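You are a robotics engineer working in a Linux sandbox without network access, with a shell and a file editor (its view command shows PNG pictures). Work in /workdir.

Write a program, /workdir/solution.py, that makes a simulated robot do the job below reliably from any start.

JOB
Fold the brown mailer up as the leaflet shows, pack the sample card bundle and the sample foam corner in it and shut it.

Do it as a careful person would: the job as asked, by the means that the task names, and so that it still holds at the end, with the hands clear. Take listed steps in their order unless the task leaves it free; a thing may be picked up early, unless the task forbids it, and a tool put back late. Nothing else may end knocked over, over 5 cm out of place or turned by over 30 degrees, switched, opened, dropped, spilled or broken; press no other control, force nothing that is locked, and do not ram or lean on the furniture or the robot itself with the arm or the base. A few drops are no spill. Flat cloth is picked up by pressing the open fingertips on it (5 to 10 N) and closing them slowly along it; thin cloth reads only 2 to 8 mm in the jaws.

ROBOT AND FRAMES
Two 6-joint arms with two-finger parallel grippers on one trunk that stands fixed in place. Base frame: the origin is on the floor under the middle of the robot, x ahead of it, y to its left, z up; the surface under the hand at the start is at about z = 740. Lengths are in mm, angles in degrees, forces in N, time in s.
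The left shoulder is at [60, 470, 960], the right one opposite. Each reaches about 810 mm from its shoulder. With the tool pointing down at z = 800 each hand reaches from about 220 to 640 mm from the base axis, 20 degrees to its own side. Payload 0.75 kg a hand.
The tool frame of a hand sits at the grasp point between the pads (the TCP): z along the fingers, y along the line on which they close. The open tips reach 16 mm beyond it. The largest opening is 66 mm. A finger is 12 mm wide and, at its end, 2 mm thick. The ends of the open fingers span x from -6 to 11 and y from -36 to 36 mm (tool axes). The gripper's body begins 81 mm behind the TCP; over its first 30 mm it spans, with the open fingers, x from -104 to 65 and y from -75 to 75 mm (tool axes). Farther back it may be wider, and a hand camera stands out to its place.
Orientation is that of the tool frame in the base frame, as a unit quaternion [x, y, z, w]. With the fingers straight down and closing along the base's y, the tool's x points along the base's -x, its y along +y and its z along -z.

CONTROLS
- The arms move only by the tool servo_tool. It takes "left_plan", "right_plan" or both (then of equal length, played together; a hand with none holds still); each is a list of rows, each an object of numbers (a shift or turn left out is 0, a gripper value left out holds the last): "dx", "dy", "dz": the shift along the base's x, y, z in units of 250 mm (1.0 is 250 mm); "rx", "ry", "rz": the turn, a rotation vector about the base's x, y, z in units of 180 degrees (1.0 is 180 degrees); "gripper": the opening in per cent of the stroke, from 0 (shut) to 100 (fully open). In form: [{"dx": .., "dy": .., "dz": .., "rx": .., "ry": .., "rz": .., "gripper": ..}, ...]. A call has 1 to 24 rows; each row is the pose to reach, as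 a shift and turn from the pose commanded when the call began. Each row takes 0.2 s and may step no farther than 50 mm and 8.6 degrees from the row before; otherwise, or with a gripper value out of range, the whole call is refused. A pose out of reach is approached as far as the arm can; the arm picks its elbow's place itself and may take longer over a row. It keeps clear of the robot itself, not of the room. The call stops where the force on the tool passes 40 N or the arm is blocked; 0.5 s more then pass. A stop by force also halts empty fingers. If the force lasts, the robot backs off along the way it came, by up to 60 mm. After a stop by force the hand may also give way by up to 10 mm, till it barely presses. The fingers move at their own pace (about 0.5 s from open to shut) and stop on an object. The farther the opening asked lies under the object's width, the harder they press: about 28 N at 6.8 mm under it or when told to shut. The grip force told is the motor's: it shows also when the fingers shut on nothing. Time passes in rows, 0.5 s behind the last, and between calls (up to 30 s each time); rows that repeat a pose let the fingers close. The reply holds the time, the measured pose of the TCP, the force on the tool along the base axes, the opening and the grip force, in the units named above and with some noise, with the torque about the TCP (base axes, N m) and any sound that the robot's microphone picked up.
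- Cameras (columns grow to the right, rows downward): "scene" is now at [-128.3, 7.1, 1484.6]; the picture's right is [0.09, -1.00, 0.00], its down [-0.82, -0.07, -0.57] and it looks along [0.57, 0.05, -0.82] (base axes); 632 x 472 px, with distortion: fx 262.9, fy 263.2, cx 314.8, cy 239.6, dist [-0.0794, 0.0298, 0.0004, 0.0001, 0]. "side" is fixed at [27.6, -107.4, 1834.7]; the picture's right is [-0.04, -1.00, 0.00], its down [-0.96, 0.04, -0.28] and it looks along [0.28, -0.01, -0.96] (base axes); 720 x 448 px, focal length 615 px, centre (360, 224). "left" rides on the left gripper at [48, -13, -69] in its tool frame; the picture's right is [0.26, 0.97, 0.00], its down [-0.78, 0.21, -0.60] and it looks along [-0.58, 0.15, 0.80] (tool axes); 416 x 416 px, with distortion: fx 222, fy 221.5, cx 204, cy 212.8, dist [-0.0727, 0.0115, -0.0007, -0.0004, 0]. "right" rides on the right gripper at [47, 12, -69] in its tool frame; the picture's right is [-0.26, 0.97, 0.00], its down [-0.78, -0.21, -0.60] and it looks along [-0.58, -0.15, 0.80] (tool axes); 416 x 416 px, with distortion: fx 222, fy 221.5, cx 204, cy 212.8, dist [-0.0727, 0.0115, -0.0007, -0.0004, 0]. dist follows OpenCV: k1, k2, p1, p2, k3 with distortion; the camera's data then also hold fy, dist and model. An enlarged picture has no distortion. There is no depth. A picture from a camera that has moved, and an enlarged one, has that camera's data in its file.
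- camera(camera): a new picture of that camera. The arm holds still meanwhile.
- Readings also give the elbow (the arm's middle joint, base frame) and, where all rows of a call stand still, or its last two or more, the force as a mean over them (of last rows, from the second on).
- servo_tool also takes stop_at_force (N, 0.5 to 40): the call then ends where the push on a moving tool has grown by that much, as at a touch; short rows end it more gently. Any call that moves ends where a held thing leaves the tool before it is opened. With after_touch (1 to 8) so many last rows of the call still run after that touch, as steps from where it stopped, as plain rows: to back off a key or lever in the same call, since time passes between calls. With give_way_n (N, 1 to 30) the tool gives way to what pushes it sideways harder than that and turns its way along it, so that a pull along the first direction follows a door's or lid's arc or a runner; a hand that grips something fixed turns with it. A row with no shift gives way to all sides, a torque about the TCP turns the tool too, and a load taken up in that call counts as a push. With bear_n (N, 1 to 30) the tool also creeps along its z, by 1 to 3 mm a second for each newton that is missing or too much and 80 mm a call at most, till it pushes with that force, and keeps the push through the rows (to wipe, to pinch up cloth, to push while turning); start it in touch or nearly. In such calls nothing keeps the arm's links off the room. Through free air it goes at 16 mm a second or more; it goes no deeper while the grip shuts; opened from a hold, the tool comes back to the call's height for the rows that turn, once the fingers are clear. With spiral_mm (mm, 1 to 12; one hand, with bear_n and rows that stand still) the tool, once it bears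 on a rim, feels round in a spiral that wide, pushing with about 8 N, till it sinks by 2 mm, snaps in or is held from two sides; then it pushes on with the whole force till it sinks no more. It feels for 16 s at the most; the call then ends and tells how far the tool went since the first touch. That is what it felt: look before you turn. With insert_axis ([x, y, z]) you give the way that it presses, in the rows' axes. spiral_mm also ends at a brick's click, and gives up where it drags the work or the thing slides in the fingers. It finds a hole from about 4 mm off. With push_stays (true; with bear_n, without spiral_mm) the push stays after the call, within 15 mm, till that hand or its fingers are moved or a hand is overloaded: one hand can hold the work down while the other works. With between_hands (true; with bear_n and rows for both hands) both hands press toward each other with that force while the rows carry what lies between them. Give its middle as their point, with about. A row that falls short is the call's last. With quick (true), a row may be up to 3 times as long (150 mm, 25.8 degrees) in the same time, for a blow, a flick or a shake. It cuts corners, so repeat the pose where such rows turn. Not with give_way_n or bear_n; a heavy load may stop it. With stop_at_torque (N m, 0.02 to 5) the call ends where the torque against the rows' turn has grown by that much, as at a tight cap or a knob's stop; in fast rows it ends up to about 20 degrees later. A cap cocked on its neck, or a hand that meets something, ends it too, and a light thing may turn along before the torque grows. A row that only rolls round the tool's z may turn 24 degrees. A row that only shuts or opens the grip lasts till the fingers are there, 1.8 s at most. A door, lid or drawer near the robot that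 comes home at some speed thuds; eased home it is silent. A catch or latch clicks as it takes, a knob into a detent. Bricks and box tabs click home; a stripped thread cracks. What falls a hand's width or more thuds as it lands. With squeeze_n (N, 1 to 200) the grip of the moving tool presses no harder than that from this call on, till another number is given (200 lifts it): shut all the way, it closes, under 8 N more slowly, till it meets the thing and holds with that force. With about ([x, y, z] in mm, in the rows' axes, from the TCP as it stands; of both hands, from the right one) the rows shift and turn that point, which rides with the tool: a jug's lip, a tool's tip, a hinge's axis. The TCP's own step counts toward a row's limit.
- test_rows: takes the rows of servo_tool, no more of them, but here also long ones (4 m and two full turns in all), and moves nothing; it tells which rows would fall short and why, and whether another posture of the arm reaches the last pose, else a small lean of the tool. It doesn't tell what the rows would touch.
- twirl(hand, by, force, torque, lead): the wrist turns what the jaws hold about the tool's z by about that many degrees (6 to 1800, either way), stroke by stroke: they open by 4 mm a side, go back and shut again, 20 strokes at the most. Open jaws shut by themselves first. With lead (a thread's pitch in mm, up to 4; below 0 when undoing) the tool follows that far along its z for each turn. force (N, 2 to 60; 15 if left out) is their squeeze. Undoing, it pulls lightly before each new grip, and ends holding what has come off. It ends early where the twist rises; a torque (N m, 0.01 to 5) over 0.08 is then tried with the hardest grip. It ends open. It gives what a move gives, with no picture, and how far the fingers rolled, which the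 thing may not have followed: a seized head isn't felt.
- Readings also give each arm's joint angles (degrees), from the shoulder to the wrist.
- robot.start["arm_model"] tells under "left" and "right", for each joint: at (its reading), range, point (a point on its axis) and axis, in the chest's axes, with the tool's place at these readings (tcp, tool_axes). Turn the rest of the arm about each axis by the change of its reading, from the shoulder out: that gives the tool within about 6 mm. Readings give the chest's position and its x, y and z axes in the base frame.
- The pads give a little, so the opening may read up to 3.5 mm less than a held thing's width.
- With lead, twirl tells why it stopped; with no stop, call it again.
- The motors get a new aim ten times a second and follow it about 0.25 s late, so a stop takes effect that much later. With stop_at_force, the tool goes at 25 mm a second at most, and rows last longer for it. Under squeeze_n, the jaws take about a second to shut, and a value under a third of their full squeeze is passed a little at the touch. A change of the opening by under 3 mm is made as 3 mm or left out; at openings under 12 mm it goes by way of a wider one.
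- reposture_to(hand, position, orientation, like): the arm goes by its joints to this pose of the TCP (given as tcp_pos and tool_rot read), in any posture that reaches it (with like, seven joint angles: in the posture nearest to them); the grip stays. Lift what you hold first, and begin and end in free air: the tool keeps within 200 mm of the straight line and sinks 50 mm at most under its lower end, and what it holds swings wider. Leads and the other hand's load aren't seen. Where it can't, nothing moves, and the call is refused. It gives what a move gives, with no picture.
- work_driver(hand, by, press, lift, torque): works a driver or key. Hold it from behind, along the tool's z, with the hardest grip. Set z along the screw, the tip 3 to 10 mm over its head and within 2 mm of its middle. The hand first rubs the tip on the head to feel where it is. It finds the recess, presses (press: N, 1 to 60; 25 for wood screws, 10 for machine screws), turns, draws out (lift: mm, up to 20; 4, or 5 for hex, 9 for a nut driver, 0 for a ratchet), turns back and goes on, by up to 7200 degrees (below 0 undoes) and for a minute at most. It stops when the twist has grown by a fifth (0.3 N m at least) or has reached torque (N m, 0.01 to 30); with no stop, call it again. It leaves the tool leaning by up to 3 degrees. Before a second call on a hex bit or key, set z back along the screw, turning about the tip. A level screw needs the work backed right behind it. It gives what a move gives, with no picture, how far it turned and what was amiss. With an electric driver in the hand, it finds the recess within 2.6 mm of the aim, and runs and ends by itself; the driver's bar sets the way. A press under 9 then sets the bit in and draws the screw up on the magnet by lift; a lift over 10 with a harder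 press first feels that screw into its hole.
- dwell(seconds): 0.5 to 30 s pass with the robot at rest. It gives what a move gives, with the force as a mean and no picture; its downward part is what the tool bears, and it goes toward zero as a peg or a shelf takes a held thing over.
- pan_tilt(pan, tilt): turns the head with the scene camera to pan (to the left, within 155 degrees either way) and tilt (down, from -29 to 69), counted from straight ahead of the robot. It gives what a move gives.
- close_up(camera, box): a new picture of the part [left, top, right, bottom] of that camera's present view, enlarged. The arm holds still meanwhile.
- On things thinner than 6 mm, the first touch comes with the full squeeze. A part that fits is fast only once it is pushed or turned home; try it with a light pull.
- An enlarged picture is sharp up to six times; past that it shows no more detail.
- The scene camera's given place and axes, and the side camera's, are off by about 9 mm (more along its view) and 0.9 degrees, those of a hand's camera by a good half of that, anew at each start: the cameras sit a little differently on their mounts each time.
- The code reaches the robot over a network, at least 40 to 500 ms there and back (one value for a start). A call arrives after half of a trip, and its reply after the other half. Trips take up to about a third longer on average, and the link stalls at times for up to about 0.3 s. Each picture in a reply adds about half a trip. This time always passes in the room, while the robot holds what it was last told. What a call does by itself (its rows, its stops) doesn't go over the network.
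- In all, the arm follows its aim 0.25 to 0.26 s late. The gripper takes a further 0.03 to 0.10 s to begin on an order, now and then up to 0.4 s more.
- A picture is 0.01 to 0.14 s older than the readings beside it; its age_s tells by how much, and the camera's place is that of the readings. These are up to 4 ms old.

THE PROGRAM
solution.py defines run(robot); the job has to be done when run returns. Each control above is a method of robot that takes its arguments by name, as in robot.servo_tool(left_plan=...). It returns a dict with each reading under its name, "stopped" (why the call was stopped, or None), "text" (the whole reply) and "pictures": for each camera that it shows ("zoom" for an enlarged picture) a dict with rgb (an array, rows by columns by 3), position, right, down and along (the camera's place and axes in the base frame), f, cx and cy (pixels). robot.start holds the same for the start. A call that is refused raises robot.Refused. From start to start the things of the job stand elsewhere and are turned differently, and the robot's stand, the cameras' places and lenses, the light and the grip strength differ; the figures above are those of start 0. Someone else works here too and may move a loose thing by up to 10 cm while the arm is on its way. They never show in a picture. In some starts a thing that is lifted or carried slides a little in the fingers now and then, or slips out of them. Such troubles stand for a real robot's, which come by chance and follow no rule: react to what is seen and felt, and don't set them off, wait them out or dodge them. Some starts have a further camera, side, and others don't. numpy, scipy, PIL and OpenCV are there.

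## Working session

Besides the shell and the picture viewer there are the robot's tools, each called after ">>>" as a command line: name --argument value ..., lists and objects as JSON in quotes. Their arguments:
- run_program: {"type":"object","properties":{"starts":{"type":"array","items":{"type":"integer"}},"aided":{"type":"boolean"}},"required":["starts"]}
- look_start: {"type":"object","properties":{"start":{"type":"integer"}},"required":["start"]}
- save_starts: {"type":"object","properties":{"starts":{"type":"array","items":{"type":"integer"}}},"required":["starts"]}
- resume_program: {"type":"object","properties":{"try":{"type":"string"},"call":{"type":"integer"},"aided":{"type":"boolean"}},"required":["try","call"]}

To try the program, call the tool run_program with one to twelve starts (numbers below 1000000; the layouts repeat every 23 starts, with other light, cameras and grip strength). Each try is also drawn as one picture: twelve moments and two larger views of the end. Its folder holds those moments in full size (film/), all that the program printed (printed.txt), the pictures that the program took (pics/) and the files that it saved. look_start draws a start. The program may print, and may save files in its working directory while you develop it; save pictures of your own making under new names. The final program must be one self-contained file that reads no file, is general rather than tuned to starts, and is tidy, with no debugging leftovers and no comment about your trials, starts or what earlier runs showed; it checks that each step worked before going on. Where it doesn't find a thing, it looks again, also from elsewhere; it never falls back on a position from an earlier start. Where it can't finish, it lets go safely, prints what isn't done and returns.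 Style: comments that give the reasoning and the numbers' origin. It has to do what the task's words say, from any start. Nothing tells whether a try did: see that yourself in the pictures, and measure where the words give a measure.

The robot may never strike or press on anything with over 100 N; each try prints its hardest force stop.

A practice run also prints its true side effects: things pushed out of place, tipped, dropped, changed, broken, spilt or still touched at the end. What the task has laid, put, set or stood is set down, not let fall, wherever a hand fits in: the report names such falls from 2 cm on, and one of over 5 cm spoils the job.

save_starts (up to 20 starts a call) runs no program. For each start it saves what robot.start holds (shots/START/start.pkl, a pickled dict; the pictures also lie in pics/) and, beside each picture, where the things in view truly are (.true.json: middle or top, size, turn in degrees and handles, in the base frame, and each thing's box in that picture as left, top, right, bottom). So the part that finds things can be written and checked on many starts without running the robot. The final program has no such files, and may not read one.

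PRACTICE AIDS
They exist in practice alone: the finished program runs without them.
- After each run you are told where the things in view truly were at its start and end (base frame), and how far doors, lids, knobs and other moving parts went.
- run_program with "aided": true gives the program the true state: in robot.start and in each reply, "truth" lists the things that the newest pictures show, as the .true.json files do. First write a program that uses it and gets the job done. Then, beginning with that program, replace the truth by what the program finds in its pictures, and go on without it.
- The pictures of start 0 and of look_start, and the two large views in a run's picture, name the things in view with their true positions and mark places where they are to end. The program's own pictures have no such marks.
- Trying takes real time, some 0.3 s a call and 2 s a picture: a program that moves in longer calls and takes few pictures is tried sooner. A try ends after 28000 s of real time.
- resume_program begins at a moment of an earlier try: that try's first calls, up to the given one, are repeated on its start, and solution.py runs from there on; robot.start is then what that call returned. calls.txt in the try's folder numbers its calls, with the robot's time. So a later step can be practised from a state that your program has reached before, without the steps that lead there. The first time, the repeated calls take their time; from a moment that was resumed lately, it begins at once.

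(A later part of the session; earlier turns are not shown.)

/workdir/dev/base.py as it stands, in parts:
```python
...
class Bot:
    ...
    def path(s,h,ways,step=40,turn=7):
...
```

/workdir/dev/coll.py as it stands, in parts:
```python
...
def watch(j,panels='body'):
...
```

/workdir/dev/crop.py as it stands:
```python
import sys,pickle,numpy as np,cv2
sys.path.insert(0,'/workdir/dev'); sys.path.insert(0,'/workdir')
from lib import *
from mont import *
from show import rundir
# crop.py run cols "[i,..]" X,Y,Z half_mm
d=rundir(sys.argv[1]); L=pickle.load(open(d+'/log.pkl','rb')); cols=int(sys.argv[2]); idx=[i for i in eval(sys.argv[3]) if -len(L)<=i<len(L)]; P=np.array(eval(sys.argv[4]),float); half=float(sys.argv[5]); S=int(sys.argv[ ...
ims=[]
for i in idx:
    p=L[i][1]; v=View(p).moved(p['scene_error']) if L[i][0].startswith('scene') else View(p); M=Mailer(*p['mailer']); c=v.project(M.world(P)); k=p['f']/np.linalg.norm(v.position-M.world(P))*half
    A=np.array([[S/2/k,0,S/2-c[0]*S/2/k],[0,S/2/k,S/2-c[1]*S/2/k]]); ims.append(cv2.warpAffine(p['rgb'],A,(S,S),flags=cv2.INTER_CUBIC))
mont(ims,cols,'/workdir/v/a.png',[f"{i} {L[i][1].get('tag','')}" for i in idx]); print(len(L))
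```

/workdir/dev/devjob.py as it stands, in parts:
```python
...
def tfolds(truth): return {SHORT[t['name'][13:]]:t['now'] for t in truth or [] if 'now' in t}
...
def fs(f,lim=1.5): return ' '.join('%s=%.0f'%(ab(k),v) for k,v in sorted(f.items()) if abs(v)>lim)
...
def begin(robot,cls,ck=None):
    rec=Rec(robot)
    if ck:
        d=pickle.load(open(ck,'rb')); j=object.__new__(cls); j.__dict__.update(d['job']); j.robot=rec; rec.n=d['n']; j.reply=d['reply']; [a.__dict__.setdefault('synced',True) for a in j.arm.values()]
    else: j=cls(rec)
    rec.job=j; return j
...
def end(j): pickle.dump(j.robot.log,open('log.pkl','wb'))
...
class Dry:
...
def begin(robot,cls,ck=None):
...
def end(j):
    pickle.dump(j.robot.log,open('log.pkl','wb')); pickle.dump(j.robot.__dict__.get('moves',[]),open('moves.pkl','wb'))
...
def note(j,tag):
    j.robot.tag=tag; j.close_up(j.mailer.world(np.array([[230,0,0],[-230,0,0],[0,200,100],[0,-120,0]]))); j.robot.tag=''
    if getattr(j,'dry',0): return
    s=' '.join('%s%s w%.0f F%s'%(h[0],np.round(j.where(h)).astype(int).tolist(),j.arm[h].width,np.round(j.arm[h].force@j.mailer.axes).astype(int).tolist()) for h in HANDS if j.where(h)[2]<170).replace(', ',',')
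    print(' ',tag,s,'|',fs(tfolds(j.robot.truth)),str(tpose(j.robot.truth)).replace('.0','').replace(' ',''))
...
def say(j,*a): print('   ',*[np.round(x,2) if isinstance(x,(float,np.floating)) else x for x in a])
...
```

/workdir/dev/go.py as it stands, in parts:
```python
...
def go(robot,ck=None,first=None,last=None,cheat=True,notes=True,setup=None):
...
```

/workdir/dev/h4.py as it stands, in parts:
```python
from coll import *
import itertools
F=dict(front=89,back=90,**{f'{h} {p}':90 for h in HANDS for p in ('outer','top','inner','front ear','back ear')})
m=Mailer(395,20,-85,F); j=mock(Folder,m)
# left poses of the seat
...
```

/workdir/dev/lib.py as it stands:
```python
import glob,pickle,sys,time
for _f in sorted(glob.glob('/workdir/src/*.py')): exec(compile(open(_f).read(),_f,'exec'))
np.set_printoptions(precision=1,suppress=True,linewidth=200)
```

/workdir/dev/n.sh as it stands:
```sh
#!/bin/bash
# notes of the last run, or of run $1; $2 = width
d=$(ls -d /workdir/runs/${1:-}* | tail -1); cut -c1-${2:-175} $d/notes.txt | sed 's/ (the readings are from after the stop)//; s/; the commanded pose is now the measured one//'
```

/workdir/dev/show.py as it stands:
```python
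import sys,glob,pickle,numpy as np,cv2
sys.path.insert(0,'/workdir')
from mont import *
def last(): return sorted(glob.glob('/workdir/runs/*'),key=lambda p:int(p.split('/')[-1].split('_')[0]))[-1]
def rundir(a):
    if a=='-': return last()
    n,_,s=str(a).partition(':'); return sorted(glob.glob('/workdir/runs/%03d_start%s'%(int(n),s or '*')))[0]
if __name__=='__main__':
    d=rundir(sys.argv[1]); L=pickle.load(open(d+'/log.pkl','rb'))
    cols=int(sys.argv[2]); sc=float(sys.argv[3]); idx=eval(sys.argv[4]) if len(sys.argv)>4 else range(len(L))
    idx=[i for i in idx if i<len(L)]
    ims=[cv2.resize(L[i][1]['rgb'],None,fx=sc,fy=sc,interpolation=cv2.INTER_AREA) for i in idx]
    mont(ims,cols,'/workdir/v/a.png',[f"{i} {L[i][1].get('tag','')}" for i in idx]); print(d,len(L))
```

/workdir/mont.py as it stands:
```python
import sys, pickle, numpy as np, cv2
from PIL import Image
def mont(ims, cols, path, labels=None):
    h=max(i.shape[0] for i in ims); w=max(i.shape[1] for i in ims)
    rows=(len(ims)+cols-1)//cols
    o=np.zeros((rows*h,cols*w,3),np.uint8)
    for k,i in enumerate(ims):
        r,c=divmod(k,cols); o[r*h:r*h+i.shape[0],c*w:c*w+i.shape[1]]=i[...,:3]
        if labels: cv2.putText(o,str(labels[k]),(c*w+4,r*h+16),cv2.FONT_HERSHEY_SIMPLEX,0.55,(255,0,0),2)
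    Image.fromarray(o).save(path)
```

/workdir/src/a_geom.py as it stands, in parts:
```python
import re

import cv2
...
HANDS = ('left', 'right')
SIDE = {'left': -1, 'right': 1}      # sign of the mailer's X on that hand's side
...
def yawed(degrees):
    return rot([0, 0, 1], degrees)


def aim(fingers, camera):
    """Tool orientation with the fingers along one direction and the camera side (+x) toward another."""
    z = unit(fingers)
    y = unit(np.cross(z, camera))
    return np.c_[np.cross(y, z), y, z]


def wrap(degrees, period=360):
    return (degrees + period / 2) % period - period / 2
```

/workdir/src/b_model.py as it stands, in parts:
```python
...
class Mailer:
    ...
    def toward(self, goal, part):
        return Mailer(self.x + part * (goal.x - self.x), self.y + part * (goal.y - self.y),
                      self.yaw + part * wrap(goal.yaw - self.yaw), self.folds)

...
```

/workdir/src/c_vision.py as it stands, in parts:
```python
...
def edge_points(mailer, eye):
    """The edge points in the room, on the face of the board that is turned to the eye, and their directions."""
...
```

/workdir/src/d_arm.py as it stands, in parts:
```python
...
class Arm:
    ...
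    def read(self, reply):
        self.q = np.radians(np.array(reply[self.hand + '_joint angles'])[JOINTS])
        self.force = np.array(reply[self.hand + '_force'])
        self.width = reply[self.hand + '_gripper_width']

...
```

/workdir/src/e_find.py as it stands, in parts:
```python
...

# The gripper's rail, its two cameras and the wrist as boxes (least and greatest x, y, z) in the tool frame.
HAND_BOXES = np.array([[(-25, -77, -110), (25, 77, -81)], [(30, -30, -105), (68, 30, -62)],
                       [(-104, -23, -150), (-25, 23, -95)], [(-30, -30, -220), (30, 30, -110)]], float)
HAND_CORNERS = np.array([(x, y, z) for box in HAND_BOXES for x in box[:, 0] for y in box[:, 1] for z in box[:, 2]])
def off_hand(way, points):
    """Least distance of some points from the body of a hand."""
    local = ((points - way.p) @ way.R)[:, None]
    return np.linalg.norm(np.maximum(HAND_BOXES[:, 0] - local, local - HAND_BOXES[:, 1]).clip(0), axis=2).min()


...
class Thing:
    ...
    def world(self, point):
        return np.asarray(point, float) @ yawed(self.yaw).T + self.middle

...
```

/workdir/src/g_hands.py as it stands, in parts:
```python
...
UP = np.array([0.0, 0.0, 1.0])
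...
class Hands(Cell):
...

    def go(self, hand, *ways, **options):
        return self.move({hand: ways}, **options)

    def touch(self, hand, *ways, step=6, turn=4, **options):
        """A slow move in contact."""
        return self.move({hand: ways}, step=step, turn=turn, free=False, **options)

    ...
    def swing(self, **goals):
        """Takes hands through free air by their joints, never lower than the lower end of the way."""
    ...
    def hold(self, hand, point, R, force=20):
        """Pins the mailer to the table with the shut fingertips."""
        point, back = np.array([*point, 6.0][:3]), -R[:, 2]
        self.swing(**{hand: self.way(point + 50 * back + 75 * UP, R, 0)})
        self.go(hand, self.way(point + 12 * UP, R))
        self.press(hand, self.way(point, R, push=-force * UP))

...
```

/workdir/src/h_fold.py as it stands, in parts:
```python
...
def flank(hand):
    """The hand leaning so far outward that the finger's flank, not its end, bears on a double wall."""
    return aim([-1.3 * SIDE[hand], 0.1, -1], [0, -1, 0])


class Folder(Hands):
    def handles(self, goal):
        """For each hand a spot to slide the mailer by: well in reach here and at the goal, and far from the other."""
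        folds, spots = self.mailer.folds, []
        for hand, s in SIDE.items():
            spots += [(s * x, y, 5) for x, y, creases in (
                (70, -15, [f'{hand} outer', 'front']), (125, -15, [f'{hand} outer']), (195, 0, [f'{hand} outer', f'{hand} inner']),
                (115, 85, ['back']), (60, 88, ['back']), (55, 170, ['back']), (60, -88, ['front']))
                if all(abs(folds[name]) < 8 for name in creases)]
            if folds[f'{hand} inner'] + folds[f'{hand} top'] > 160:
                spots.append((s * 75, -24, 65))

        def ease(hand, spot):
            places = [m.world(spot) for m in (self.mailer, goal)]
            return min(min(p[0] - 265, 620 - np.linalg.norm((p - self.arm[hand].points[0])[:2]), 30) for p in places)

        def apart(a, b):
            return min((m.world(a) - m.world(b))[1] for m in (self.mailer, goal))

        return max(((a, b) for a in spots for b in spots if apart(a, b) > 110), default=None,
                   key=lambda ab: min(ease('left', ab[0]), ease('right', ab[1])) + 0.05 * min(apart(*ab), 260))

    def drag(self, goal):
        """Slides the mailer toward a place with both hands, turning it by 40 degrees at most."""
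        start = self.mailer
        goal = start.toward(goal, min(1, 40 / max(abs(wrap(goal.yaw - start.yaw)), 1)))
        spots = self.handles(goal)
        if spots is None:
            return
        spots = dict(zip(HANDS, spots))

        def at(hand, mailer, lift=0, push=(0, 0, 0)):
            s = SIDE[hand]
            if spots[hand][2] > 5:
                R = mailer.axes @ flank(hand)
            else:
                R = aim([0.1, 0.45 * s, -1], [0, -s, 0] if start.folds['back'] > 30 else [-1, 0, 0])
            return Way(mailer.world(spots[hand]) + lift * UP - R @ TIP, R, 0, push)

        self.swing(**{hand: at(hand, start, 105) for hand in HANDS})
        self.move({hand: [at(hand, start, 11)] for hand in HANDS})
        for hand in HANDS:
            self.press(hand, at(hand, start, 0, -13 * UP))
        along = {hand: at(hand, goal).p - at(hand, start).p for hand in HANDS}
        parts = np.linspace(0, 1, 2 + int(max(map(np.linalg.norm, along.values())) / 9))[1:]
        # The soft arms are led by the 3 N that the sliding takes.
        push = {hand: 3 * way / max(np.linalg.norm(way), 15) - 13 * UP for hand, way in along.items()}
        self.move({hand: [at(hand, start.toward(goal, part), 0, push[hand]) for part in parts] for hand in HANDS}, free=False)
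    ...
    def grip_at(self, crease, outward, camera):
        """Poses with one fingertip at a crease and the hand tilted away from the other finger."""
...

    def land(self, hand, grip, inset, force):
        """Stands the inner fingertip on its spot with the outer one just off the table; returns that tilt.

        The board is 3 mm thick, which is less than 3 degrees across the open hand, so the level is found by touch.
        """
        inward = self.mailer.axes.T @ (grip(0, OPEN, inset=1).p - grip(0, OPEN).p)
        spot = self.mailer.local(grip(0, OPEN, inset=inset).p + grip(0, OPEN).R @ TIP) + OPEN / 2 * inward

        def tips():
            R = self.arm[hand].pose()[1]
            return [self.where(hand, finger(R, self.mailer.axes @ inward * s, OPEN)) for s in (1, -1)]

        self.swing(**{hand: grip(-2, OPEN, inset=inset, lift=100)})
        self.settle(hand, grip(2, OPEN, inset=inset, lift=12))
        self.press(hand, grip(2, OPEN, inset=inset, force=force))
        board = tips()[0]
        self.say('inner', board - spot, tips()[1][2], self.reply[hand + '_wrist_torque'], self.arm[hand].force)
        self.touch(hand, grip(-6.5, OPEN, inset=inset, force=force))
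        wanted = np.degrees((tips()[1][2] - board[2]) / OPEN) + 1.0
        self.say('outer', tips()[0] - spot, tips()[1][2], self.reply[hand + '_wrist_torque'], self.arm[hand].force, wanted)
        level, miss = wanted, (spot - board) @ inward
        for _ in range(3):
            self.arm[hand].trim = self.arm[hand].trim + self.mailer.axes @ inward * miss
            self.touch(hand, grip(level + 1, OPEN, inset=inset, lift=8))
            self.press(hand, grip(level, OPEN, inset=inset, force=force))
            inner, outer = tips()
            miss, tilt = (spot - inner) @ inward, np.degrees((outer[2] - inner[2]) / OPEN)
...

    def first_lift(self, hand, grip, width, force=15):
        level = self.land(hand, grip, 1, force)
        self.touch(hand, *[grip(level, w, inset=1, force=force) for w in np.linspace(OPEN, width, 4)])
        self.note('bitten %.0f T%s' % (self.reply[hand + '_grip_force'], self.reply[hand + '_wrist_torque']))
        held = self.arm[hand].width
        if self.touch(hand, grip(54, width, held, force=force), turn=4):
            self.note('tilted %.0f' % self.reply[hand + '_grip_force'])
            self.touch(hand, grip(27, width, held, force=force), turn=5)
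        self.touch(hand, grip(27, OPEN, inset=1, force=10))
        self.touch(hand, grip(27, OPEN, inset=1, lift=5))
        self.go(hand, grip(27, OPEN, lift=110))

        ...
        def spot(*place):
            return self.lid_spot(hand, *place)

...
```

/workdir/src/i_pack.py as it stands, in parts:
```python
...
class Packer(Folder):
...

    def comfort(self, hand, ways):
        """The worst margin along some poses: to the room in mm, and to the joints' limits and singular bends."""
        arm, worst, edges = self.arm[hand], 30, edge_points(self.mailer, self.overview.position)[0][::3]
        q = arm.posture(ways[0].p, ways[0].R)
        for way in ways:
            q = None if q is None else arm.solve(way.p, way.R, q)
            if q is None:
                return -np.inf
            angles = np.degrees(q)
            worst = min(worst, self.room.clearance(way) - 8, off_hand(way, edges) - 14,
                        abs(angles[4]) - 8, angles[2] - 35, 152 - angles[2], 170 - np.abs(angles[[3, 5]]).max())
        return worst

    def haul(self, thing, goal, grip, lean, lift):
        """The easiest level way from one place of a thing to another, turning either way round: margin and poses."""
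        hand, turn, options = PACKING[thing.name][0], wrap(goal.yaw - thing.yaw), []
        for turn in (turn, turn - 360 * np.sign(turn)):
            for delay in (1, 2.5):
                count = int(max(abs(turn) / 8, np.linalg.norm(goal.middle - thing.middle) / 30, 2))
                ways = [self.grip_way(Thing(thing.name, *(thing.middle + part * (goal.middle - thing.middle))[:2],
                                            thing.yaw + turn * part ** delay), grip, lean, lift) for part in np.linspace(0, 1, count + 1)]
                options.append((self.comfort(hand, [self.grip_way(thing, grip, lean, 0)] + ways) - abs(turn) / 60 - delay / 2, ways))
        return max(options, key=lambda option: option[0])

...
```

```bash
cd /workdir; cat > dev/t36.py <<'E'
from go import *
j=begin(Dry(),Job,'/workdir/runs/088_start2/ck_316.pkl'); watch(j,True); print(fs(j.mailer.folds),j.for_back.__dict__['x'],j.handles(j.for_back)); j.drag(j.for_back)
E
python3 dev/t36.py; sed -n '318,326p' runs/088_start2/calls.txt | cut -c1-150; ls runs/088_start2/film
```

```text
back=35 front=23 365 ((-125, -15, 5), (195, 0, 5))
   ! drag:50 l deck=-6(rail); l q5=12;
   ! press:85 touch:26 l deck=-17(rail); l q5=12; l f-:left outer=-0; l f+:left outer=-0;
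   ! press:85 touch:26 r f-:right inner=-0; r f+:right inner=-0;
   ! drag:57 l deck=-17(rail); l q5=13; l f-:left outer=-0; l f+:left outer=-0; r f-:right inner=-0; r f+:right inner=-0; l f+:left back ear=-1; l f-:left back ear=-1;
   ! shift:51 go:22 l f-:left back ear=-1; l f+:left back ear=-1;
   ! shift:51 go:22 r f-:right inner=4; r f+:right inner=3;
318 546.9 s servo_tool
319 549.2 s servo_tool
320 551.5 s servo_tool
321 554.4 s servo_tool
322 555.9 s servo_tool
323 557.4 s servo_tool
324 558.7 s servo_tool
325 563.9 s servo_tool
326 564.1 s close_up
00_0s.png
01_36s.png
02_58s.png
03_99s.png
04_140s.png
05_175s.png
06_248s.png
07_307s.png
08_423s.png
09_564s.png
10_613s.png
11_662s.png
```

```bash
cd /workdir; python3 - <<'E'
p='src/i_pack.py'; s=open(p).read()
a=s.index('    def comfort'); b=s.index('    def haul')
comfort=s[a:b]; s=s[:a]+s[b:]; open(p,'w').write(s)
p='src/g_hands.py'; s=open(p).read()
comfort=comfort.replace("def comfort(self, hand, ways):","def comfort(self, hand, ways, mailers=None):")
comfort=comfort.replace("        arm, worst, edges = self.arm[hand], 30, edge_points(self.mailer, self.overview.position)[0][::3]\n","        arm, worst = self.arm[hand], 30\n        edges = [edge_points(m, self.overview.position)[0][::3] for m in mailers or [self.mailer]]\n")
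comfort=comfort.replace("for way in ways:","for way, near in zip(ways, itertools.cycle(edges)):").replace("off_hand(way, edges)","off_hand(way, near)")
comfort=comfort.replace("to the room in mm,","to the room and the mailer in mm,")
s=s.replace("    def go(self, hand",comfort+"    def go(self, hand"); open(p,'w').write(s)
p='src/a_geom.py'; s=open(p).read(); s=s.replace("import re\n","import itertools\nimport re\n"); open(p,'w').write(s)
p='src/e_find.py'; s=open(p).read()
s=s.replace("# The gripper's rail, its two cameras and the wrist as","# The gripper's rail, its two cameras, the wrist and the roots of the fingers as").replace("[(-30, -30, -220), (30, 30, -110)]], float)","[(-30, -30, -220), (30, 30, -110)],\n                       [(-18, -20, -81), (23, 20, -30)]], float)"); open(p,'w').write(s)
p='src/h_fold.py'; s=open(p).read()
a=s.index('    def handles'); b=s.index('        self.swing(**{hand: at(hand, start, 105)')
s=s[:a]+'''    def handles(self, goal):
        """For each hand a spot and an orientation to slide the mailer by: easy here and at the goal, and far apart."""
        folds, ends, options = self.mailer.folds, (self.mailer, goal), {}
        for hand, s in SIDE.items():
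            leaning = [aim([0.1, 0.45 * s, -1], camera) for camera in ([0, -s, 0], [-1, 0, 0])]
            choices = [((s * x, y, 5), R) for x, y, creases in (
                (30, 15, []), (70, 15, []), (125, -15, [f'{hand} outer']), (125, 35, [f'{hand} outer']),
                (195, 0, [f'{hand} outer', f'{hand} inner']), (115, 85, ['back']), (60, 88, ['back']), (55, 170, ['back']))
                if all(abs(folds[name]) < 8 for name in creases) for R in leaning]
            if folds[f'{hand} inner'] + folds[f'{hand} top'] > 160:
                choices = [((s * 75, -24, 65), self.mailer.axes @ flank(hand))]
            options[hand] = [(self.comfort(hand, [self.handle_way(m, *choice) for m in ends], ends), choice) for choice in choices]

        def merit(pair):
            (left_margin, left), (right_margin, right) = pair
            apart = min((m.world(left[0]) - m.world(right[0]))[1] for m in ends)
            return min(left_margin, right_margin, (apart - 120) / 2, 12) + 0.05 * min(apart, 260)

        return [choice for _, choice in max(itertools.product(*options.values()), key=merit)]

    def handle_way(self, mailer, spot, R, lift=0, push=(0, 0, 0)):
        """A hand on a double wall turns with the mailer; a fingertip on a flat panel need not."""
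        if spot[2] > 5:
            R = yawed(mailer.yaw - self.mailer.yaw) @ R
        return Way(mailer.world(spot) + lift * UP - R @ TIP, R, 0, push)

    def drag(self, goal):
        """Slides the mailer toward a place with both hands, turning it by 40 degrees at most."""
        start = self.mailer
        goal = start.toward(goal, min(1, 40 / max(abs(wrap(goal.yaw - start.yaw)), 1)))
        handles = dict(zip(HANDS, self.handles(goal)))
        self.say('drag', *[h[0] for h in handles.values()])

        def at(hand, mailer, lift=0, push=(0, 0, 0)):
            return self.handle_way(mailer, *handles[hand], lift, push)

'''+s[b:]
s=s.replace("self.touch(hand, *[grip(level, w, inset=1, force=force) for w in np.linspace(OPEN, width, 4)])","self.touch(hand, *[grip(level, w, (OPEN + w) / 2, inset=1, force=force) for w in (62, 59, width)], steady=True)")
s=s.replace("def first_lift(self, hand, grip, width, force=15)","def first_lift(self, hand, grip, width, force=14)")
s=s.replace("        self.touch(hand, grip(-6.5, OPEN, inset=inset, force=force))","        self.touch(hand, grip(-6, OPEN, inset=inset, force=force - 5))")
s=s.replace("wanted = np.degrees((tips()[1][2] - board[2]) / OPEN) + 1.0","wanted = np.degrees((tips()[1][2] - board[2]) / OPEN) + clear").replace("def land(self, hand, grip, inset, force):","def land(self, hand, grip, inset, force, clear=1.2):")
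open(p,'w').write(s)
E
python3 dev/t36.py
cat > solution.py <<'E'
import sys; sys.path.insert(0,'/workdir/dev')
from go import *
def run(robot):
    j=begin(robot,Job,'/workdir/runs/088_start2/ck_130.pkl'); D=getattr(j,'dry',0)
    if D: watch(j,True)
    else: sys.stdout=open('notes.txt','w',buffering=1); j.say=lambda *a:a[0]=='landed' and say(j,*a)
    try:
        j.hold('right',(55,-35),aim([-1.1,-0.05,-1],[0,-1,0]),22); hand='left'
        for X,clear,width,force in ((-108,1,51,16),(-108,0.1,51,16),(-108,0.1,0,16),(-101,0.1,0,16)):
            grip=j.grip_at((X,54),(0,1),[-1,0,0]); print(X,clear,width)
            level=j.land(hand,grip,0,force,clear)
            j.touch(hand,*[grip(level,width,57,force=force)]*2,steady=True); j.note('bitten %.0f'%j.reply['left_grip_force'])
            for t in (10,19): j.touch(hand,grip(t,width,57,force=force),turn=6,step=10); j.note('t%d g%.0f'%(t,j.reply['left_grip_force']))
            j.touch(hand,grip(0,width,57,force=force)); j.touch(hand,grip(0,62,inset=-3,force=10),grip(0,62,inset=-3,lift=12))
    finally: end(j)
E
python3 dev/dry.py | grep '!' | head -5
```

```text
back=35 front=23 365 [((-30, 15, 5), array([[-1. ,  0. ,  0.1],
       [-0. ,  0.9, -0.4],
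       [-0.1, -0.4, -0.9]])), ((195, 0, 5), array([[ 0. , -1. ,  0.1],
       [-0.9, -0. ,  0.4],
       [-0.4, -0.1, -0.9]]))]
    drag (-30, 15, 5) (195, 0, 5)
   ! press:99 touch:40 l f-:base=2; l f+:base=1;
   ! press:99 touch:40 r f-:right inner=-0; r f+:right inner=-0;
   ! drag:55 l f-:base=2; l f+:base=1; r f-:right inner=-0; r f+:right inner=-0; l f-:back=-1; l f+:back=-1; l rail:left wing=-1; l f+:lid=-1; l rail:lid=5; l d405:lid=3; l d405:flap=2;
   ! shift:65 go:36 l f-:back=-1; l f+:back=-1; l f+:lid=-1; l rail:left wing=-1; l d405:flap=5;
   ! shift:65 go:36 r f-:right inner=4; r f+:right inner=3;
   ! press:99 touch:40 r f-:base=2; r f+:base=3;
   ! press:99 touch:40 l f-:left outer=1; l f-:left back ear=5; l f+:left back ear=5; l f+:left wing=5;
   ! land:98 touch:40 l f-:left outer=1; l f-:left back ear=5; l f+:left back ear=2; l f+:left wing=1;
   ! land:104 touch:40 l f-:left outer=4; l f+:left back ear=2; l f+:left wing=3;
   ! press:99 touch:40 l f+:left back ear=2; l f+:left wing=1; l f-:left outer=1; l f-:left back ear=5;
```

>>> resume_program --try "088_start2" --call 130 --aided true

```text
start 2: the program ran to its end; ended at 283 s after 66 calls; force stops 2, the hardest at 42 N; side effects: sample box is still touched; sample box left back ear is still touched; picture: runs/089_start2/film.png
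truly, at the start (base frame, mm): brown mailer middle [254.0, -22.0, 741.0], turned -71.0 degrees; sample card bundle middle [280.0, 314.0, 748.0], turned 172.0 degrees; brown mailer inside top [257.0, -21.0, 743.0], turned -71.0 degrees; sample foam corner middle [371.0, -319.0, 748.0], turned 179.0 degrees; brown mailer right inner wall middle [315.0, -207.0, 741.0], turned to 0.0 degrees (shut 90.0, open 0.0); brown mailer right back ear middle [372.0, -104.0, 741.0], turned to 0.0 degrees (shut 90.0, open 0.0); brown mailer right wall top middle [304.0, -174.0, 741.0], turned to 0.0 degrees (shut 90.0, open 0.0); brown mailer left back ear middle [299.0, 114.0, 741.0], turned to 0.0 degrees (shut 90.0, open 0.0); brown mailer right outer wall middle [293.0, -141.0, 741.0], turned to -0.0 degrees (shut 90.0, open 0.0); brown mailer left lid wing middle [386.0, 133.0, 741.0], turned to 0.0 degrees (shut 90.0, open 0.0); brown mailer right lid wing middle [453.0, -67.0, 741.0], turned to 0.0 degrees (shut 90.0, open 0.0); brown mailer left outer wall middle [214.0, 96.0, 741.0], turned to -0.0 degrees (shut 90.0, open 0.0); brown mailer left wall top middle [203.0, 129.0, 741.0], turned to 0.0 degrees (shut 90.0, open 0.0); brown mailer left inner wall middle [192.0, 162.0, 741.0], turned to 0.0 degrees (shut 90.0, open 0.0); mailer leaflet middle [581.0, -322.0, 873.0], turned -94.0 degrees; brown mailer back wall middle [337.0, 6.0, 741.0], turned to -0.0 degrees (shut 90.0, open 0.0)
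truly, at the end (base frame, mm): brown mailer middle [360.0, 84.0, 741.0], turned -73.0 degrees; sample card bundle middle [368.0, 443.0, 748.0], turned 150.0 degrees; brown mailer inside top [363.0, 85.0, 743.0], turned -73.0 degrees; sample foam corner middle [371.0, -319.0, 748.0], turned 179.0 degrees; brown mailer left back ear middle [410.0, 219.0, 742.0], turned to -0.0 degrees (shut 90.0, open 0.0); brown mailer right outer wall middle [395.0, -36.0, 742.0], turned to 0.2 degrees (shut 90.0, open 0.0); brown mailer right front ear middle [312.0, -50.0, 753.0], turned to 0.3 degrees (shut 90.0, open 0.0); brown mailer left outer wall middle [324.0, 204.0, 742.0], turned to 0.1 degrees (shut 90.0, open 0.0); brown mailer front wall middle [278.0, 60.0, 754.0], turned to 23.1 degrees (shut 90.0, open 0.0); brown mailer left wall top middle [314.0, 237.0, 742.0], turned to 0.2 degrees (shut 90.0, open 0.0); brown mailer back wall middle [444.0, 109.0, 742.0], turned to 0.5 degrees (shut 90.0, open 0.0); brown mailer right wall top middle [406.0, -69.0, 742.0], turned to -0.0 degrees (shut 90.0, open 0.0); brown mailer left lid wing middle [497.0, 235.0, 743.0], turned to 0.8 degrees (shut 90.0, open 0.0); brown mailer left inner wall middle [304.0, 270.0, 742.0], turned to -0.1 degrees (shut 90.0, open 0.0); brown mailer right back ear middle [476.0, -1.0, 742.0], turned to 0.5 degrees (shut 90.0, open 0.0); brown mailer right inner wall middle [415.0, -102.0, 742.0], turned to 0.1 degrees (shut 90.0, open 0.0)
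truly, parts that move: brown mailer right inner wall turns from 90 (shut) to 0 (open) degrees: 0 at the start, 0 to 0.1 on the way, 0.1 at the end; brown mailer right back ear turns from 90 (shut) to 0 (open) degrees: 0 at the start, 0 to 0.5 on the way, 0.5 at the end; brown mailer right wall top turns from 90 (shut) to 0 (open) degrees: 0 at the start, -0.1 to 0 on the way, -0 at the end; brown mailer left back ear turns from 90 (shut) to 0 (open) degrees: 0 at the start, -1.1 to 12.3 on the way, -0 at the end; brown mailer right outer wall turns from 90 (shut) to 0 (open) degrees: -0 at the start, -0 to 0.6 on the way, 0.2 at the end; brown mailer left lid wing turns from 90 (shut) to 0 (open) degrees: 0 at the start, -0.2 to 0.8 on the way, 0.8 at the end; brown mailer right lid wing turns from 90 (shut) to 0 (open) degrees: 0 at the start, 0 to 0.1 on the way, 0.1 at the end; brown mailer left outer wall turns from 90 (shut) to 0 (open) degrees: -0 at the start, -0 to 9.8 on the way, 0.1 at the end
```

```bash
cd /workdir; dev/n.sh | sed 's/ r\[.*|/ |/'
```

```text
-108 1 51
    landed [-0.1 -0.1 -0.7] -1.79 [-0.13, 0.75, -0.02] [ 1.9 -2.2 22.8]
  bitten 14 l[-108,87,2] w56 F[4,3,18] | front=23 [360,85,-74,0]
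  t10 g14 l[-110,85,6] w55 F[6,5,7] | back=10 front=23 [360,85,-73,0]
  t19 g15 l[-110,84,10] w55 F[5,4,8] | back=18 front=23 [360,85,-73,0]
STOP 146 stopped in row 5 (left hand): the held thing left the tool
-108 0.1 51
    landed [ 3.2  0.2 -0.7] -2.47 [0.26, -0.19, 0.04] [-0.1  0.6 28.3]
  bitten 9 l[-104,85,2] w55 F[2,2,26] | front=23 [359,85,-73,0]
  t10 g10 l[-106,84,8] w55 F[5,4,10] | back=12 front=23 [359,85,-73,0]
  t19 g0 l[-106,80,11] w50 F[5,3,9] | front=23 [359,85,-73,0]
-108 0.1 0
    landed [ 1.5 -1.1 -0.6] -2.46 [0.07, 0.25, 0.0] [-0.3  0.1 26.2]
  bitten 25 l[-106,89,3] w44 F[4,5,25] | back=2 front=23 [358,85,-73,0]
  t10 g20 l[-110,79,4] w0 F[3,2,9] | front=23 [357,85,-72,0]
  t19 g19 l[-112,78,3] w0 F[5,2,4] | front=23 [357,85,-72,0]
-101 0.1 0
    landed [ 3.2 -1.6 -0.2] 0.45 [-0.13, 0.63, -0.01] [ 0.9 -1.3 22.6]
  bitten 20 l[-98,76,3] w0 F[-2,-5,27] | front=23 [358,84,-73,0]
  t10 g20 l[-98,77,4] w0 F[5,1,7] | front=23 [358,84,-73,0]
  t19 g20 l[-102,76,4] w0 F[4,2,4] | front=23 [358,84,-73,0]
STOP 195 stopped in row 2 (left hand): the force on the tool passed its limit at 42 N
```

```bash
cd /workdir; cat > solution.py <<'E'
import sys; sys.path.insert(0,'/workdir/dev')
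from go import *
def run(robot):
    j=begin(robot,Job,'/workdir/runs/088_start2/ck_130.pkl'); D=getattr(j,'dry',0)
    if D: watch(j,True)
    else: sys.stdout=open('notes.txt','w',buffering=1); j.say=lambda *a:a[0]=='landed' and say(j,*a)
    try:
        j.hold('right',(55,-35),aim([-1.1,-0.05,-1],[0,-1,0]),22); hand='left'
        for X,clear,width,force in ((-108,1,51,16),(-108,1,50,22)):
            grip=j.grip_at((X,54),(0,1),[-1,0,0]); print(X,clear,width)
            level=j.land(hand,grip,0,16,clear)
            j.touch(hand,*[grip(level,width,57,force=16)]*2,steady=True); j.note('bitten %.0f'%j.reply['left_grip_force'])
            for t in (19,26,33,40,47):
                j.touch(hand,grip(t,width,57,force=force),turn=6,step=10); j.note('t%d g%.0f'%(t,j.reply['left_grip_force']))
                if j.reply['left_grip_force']<3: break
            j.touch(hand,grip(20,width,57,force=16)); j.touch(hand,grip(20,62,inset=-3,force=10),grip(20,62,inset=-3,lift=12)); j.note('off')
            if tfolds(j.robot.truth).get('back',0)>4: break
    finally: end(j)
E

```

```text
(no output)
```

>>> resume_program --try "088_start2" --call 130 --aided true

```text
start 2: the program ran to its end; ended at 247 s after 38 calls; force stops 0; side effects: sample box is still touched; picture: runs/090_start2/film.png
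truly, at the start (base frame, mm): brown mailer middle [254.0, -22.0, 741.0], turned -71.0 degrees; sample card bundle middle [280.0, 314.0, 748.0], turned 172.0 degrees; brown mailer inside top [257.0, -21.0, 743.0], turned -71.0 degrees; sample foam corner middle [371.0, -319.0, 748.0], turned 179.0 degrees; brown mailer right inner wall middle [315.0, -207.0, 741.0], turned to 0.0 degrees (shut 90.0, open 0.0); brown mailer right back ear middle [372.0, -104.0, 741.0], turned to 0.0 degrees (shut 90.0, open 0.0); brown mailer right wall top middle [304.0, -174.0, 741.0], turned to 0.0 degrees (shut 90.0, open 0.0); brown mailer left back ear middle [299.0, 114.0, 741.0], turned to 0.0 degrees (shut 90.0, open 0.0); brown mailer right outer wall middle [293.0, -141.0, 741.0], turned to -0.0 degrees (shut 90.0, open 0.0); brown mailer left lid wing middle [386.0, 133.0, 741.0], turned to 0.0 degrees (shut 90.0, open 0.0); brown mailer right lid wing middle [453.0, -67.0, 741.0], turned to 0.0 degrees (shut 90.0, open 0.0); brown mailer left outer wall middle [214.0, 96.0, 741.0], turned to -0.0 degrees (shut 90.0, open 0.0); brown mailer left wall top middle [203.0, 129.0, 741.0], turned to 0.0 degrees (shut 90.0, open 0.0); brown mailer left inner wall middle [192.0, 162.0, 741.0], turned to 0.0 degrees (shut 90.0, open 0.0); mailer leaflet middle [581.0, -322.0, 873.0], turned -94.0 degrees; brown mailer back wall middle [337.0, 6.0, 741.0], turned to -0.0 degrees (shut 90.0, open 0.0)
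truly, at the end (base frame, mm): brown mailer middle [358.0, 86.0, 741.0], turned -72.0 degrees; sample card bundle middle [368.0, 443.0, 748.0], turned 150.0 degrees; brown mailer inside top [362.0, 87.0, 743.0], turned -72.0 degrees; sample foam corner middle [371.0, -319.0, 748.0], turned 179.0 degrees; brown mailer left back ear middle [406.0, 221.0, 742.0], turned to -0.0 degrees (shut 90.0, open 0.0); brown mailer right outer wall middle [396.0, -33.0, 742.0], turned to 0.1 degrees (shut 90.0, open 0.0); brown mailer right front ear middle [312.0, -49.0, 753.0], turned to 0.3 degrees (shut 90.0, open 0.0); brown mailer front wall middle [277.0, 60.0, 754.0], turned to 23.1 degrees (shut 90.0, open 0.0); brown mailer left lid wing middle [493.0, 239.0, 743.0], turned to -0.2 degrees (shut 90.0, open 0.0); brown mailer left outer wall middle [320.0, 205.0, 742.0], turned to 0.0 degrees (shut 90.0, open 0.0); brown mailer right wall top middle [406.0, -67.0, 742.0], turned to -0.0 degrees (shut 90.0, open 0.0); brown mailer back wall middle [442.0, 112.0, 742.0], turned to 0.4 degrees (shut 90.0, open 0.0); brown mailer left wall top middle [310.0, 238.0, 742.0], turned to 0.6 degrees (shut 90.0, open 0.0); brown mailer right back ear middle [475.0, 2.0, 742.0], turned to 0.0 degrees (shut 90.0, open 0.0); brown mailer left inner wall middle [299.0, 271.0, 742.0], turned to -0.0 degrees (shut 90.0, open 0.0); brown mailer right inner wall middle [416.0, -99.0, 742.0], turned to 0.0 degrees (shut 90.0, open 0.0)
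truly, parts that move: brown mailer right inner wall turns from 90 (shut) to 0 (open) degrees: 0 at the start, 0 to 0.1 on the way, 0 at the end; brown mailer right back ear turns from 90 (shut) to 0 (open) degrees: 0 at the start, 0 to 0 on the way, 0 at the end; brown mailer right wall top turns from 90 (shut) to 0 (open) degrees: 0 at the start, 0 to 0 on the way, -0 at the end; brown mailer left back ear turns from 90 (shut) to 0 (open) degrees: 0 at the start, -1.1 to 2.5 on the way, -0 at the end; brown mailer right outer wall turns from 90 (shut) to 0 (open) degrees: -0 at the start, -0 to 0.2 on the way, 0.1 at the end; brown mailer left lid wing turns from 90 (shut) to 0 (open) degrees: 0 at the start, -0.2 to 0.1 on the way, -0.2 at the end; brown mailer right lid wing turns from 90 (shut) to 0 (open) degrees: 0 at the start, 0 to 0.1 on the way, 0.1 at the end; brown mailer left outer wall turns from 90 (shut) to 0 (open) degrees: -0 at the start, -0.5 to 0.3 on the way, 0 at the end
```

```bash
cd /workdir; dev/n.sh | sed 's/ r\[.*|/ |/'; python3 dev/crop.py - 3 "range(-6,0)" "(-108,80,15)" 70 330
```

```text
-108 1 51
    landed [ 1.6  0.2 -0.8] -1.66 [-0.08, 0.78, -0.03] [ 2.4 -1.6 22.7]
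  bitten 15 l[-107,87,1] w56 F[4,2,18] | front=23 [360,85,-74,0]
  t19 g13 l[-109,85,11] w55 F[7,7,6] | back=18 front=23 [360,85,-73,0]
STOP 147 stopped in row 2 (left hand): the held thing left the tool
  t26 g0 l[-109,81,13] w50 F[7,5,7] | back=7 front=23 lbe=2 [359,85,-73,0]
  off l[-108,86,25] w62 F[0,-1,-1] | back=2 front=23 [358,86,-72,0]
-108 1 50
    landed [ 3.4 -0.2  0.3] -0.92 [0.21, -0.95, 0.08] [-3.   0.2 27.6]
  bitten 0 l[-106,90,3] w50 F[3,3,25] | front=23 [358,86,-72,0]
  t19 g0 l[-107,86,12] w48 F[4,6,13] | front=23 [358,86,-72,0]
  off l[-108,87,25] w62 F[-1,0,-1] | front=23 [358,86,-72,0]
7
```

```bash
cd /workdir; ls; ls dev src; wc -l src/*.py; cat solution.py | head -80
```

```text
dev
mont.py
pics
runs
shots
solution.py
src
start0
v
dev:
__pycache__
an1.py
base.py
coll.py
crop.py
ctl.py
devjob.py
dry.py
ds.py
go.py
h1.py
h2.py
h3.py
h4.py
h5.py
h6.py
h7.py
hs.py
kin.py
lagchk.py
lay.py
lay2.py
lib.py
mk.sh
mv.py
n.sh
old_h_fold_1.txt
q.py
rect.py
s1.py
s2.py
s3.py
s4.py
s5.py
see.py
show.py
sim.py
t1.py
t10.py
t2.py
t20.py
t21.py
t22.py
t23.py
t24.py
t25.py
t26.py
t27.py
t3.py
t30.py
t31.py
t32.py
t33.py
t34.py
t35.py
t36.py
t4.py
t5.py
t6.py
t7.py
t8.py
t9.py
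tops.py
vis.py

src:
a_geom.py
b_model.py
c_vision.py
d_arm.py
e_find.py
f_cell.py
g_hands.py
h_fold.py
i_pack.py
j_job.py
   52 src/a_geom.py
   87 src/b_model.py
  191 src/c_vision.py
  237 src/d_arm.py
  162 src/e_find.py
  160 src/f_cell.py
  111 src/g_hands.py
  407 src/h_fold.py
  200 src/i_pack.py
  167 src/j_job.py
 1774 total
import sys; sys.path.insert(0,'/workdir/dev')
from go import *
def run(robot):
    j=begin(robot,Job,'/workdir/runs/088_start2/ck_130.pkl'); D=getattr(j,'dry',0)
    if D: watch(j,True)
    else: sys.stdout=open('notes.txt','w',buffering=1); j.say=lambda *a:a[0]=='landed' and say(j,*a)
    try:
        j.hold('right',(55,-35),aim([-1.1,-0.05,-1],[0,-1,0]),22); hand='left'
        for X,clear,width,force in ((-108,1,51,16),(-108,1,50,22)):
            grip=j.grip_at((X,54),(0,1),[-1,0,0]); print(X,clear,width)
            level=j.land(hand,grip,0,16,clear)
            j.touch(hand,*[grip(level,width,57,force=16)]*2,steady=True); j.note('bitten %.0f'%j.reply['left_grip_force'])
            for t in (19,26,33,40,47):
                j.touch(hand,grip(t,width,57,force=force),turn=6,step=10); j.note('t%d g%.0f'%(t,j.reply['left_grip_force']))
                if j.reply['left_grip_force']<3: break
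            j.touch(hand,grip(20,width,57,force=16)); j.touch(hand,grip(20,62,inset=-3,force=10),grip(20,62,inset=-3,lift=12)); j.note('off')
            if tfolds(j.robot.truth).get('back',0)>4: break
    finally: end(j)
```

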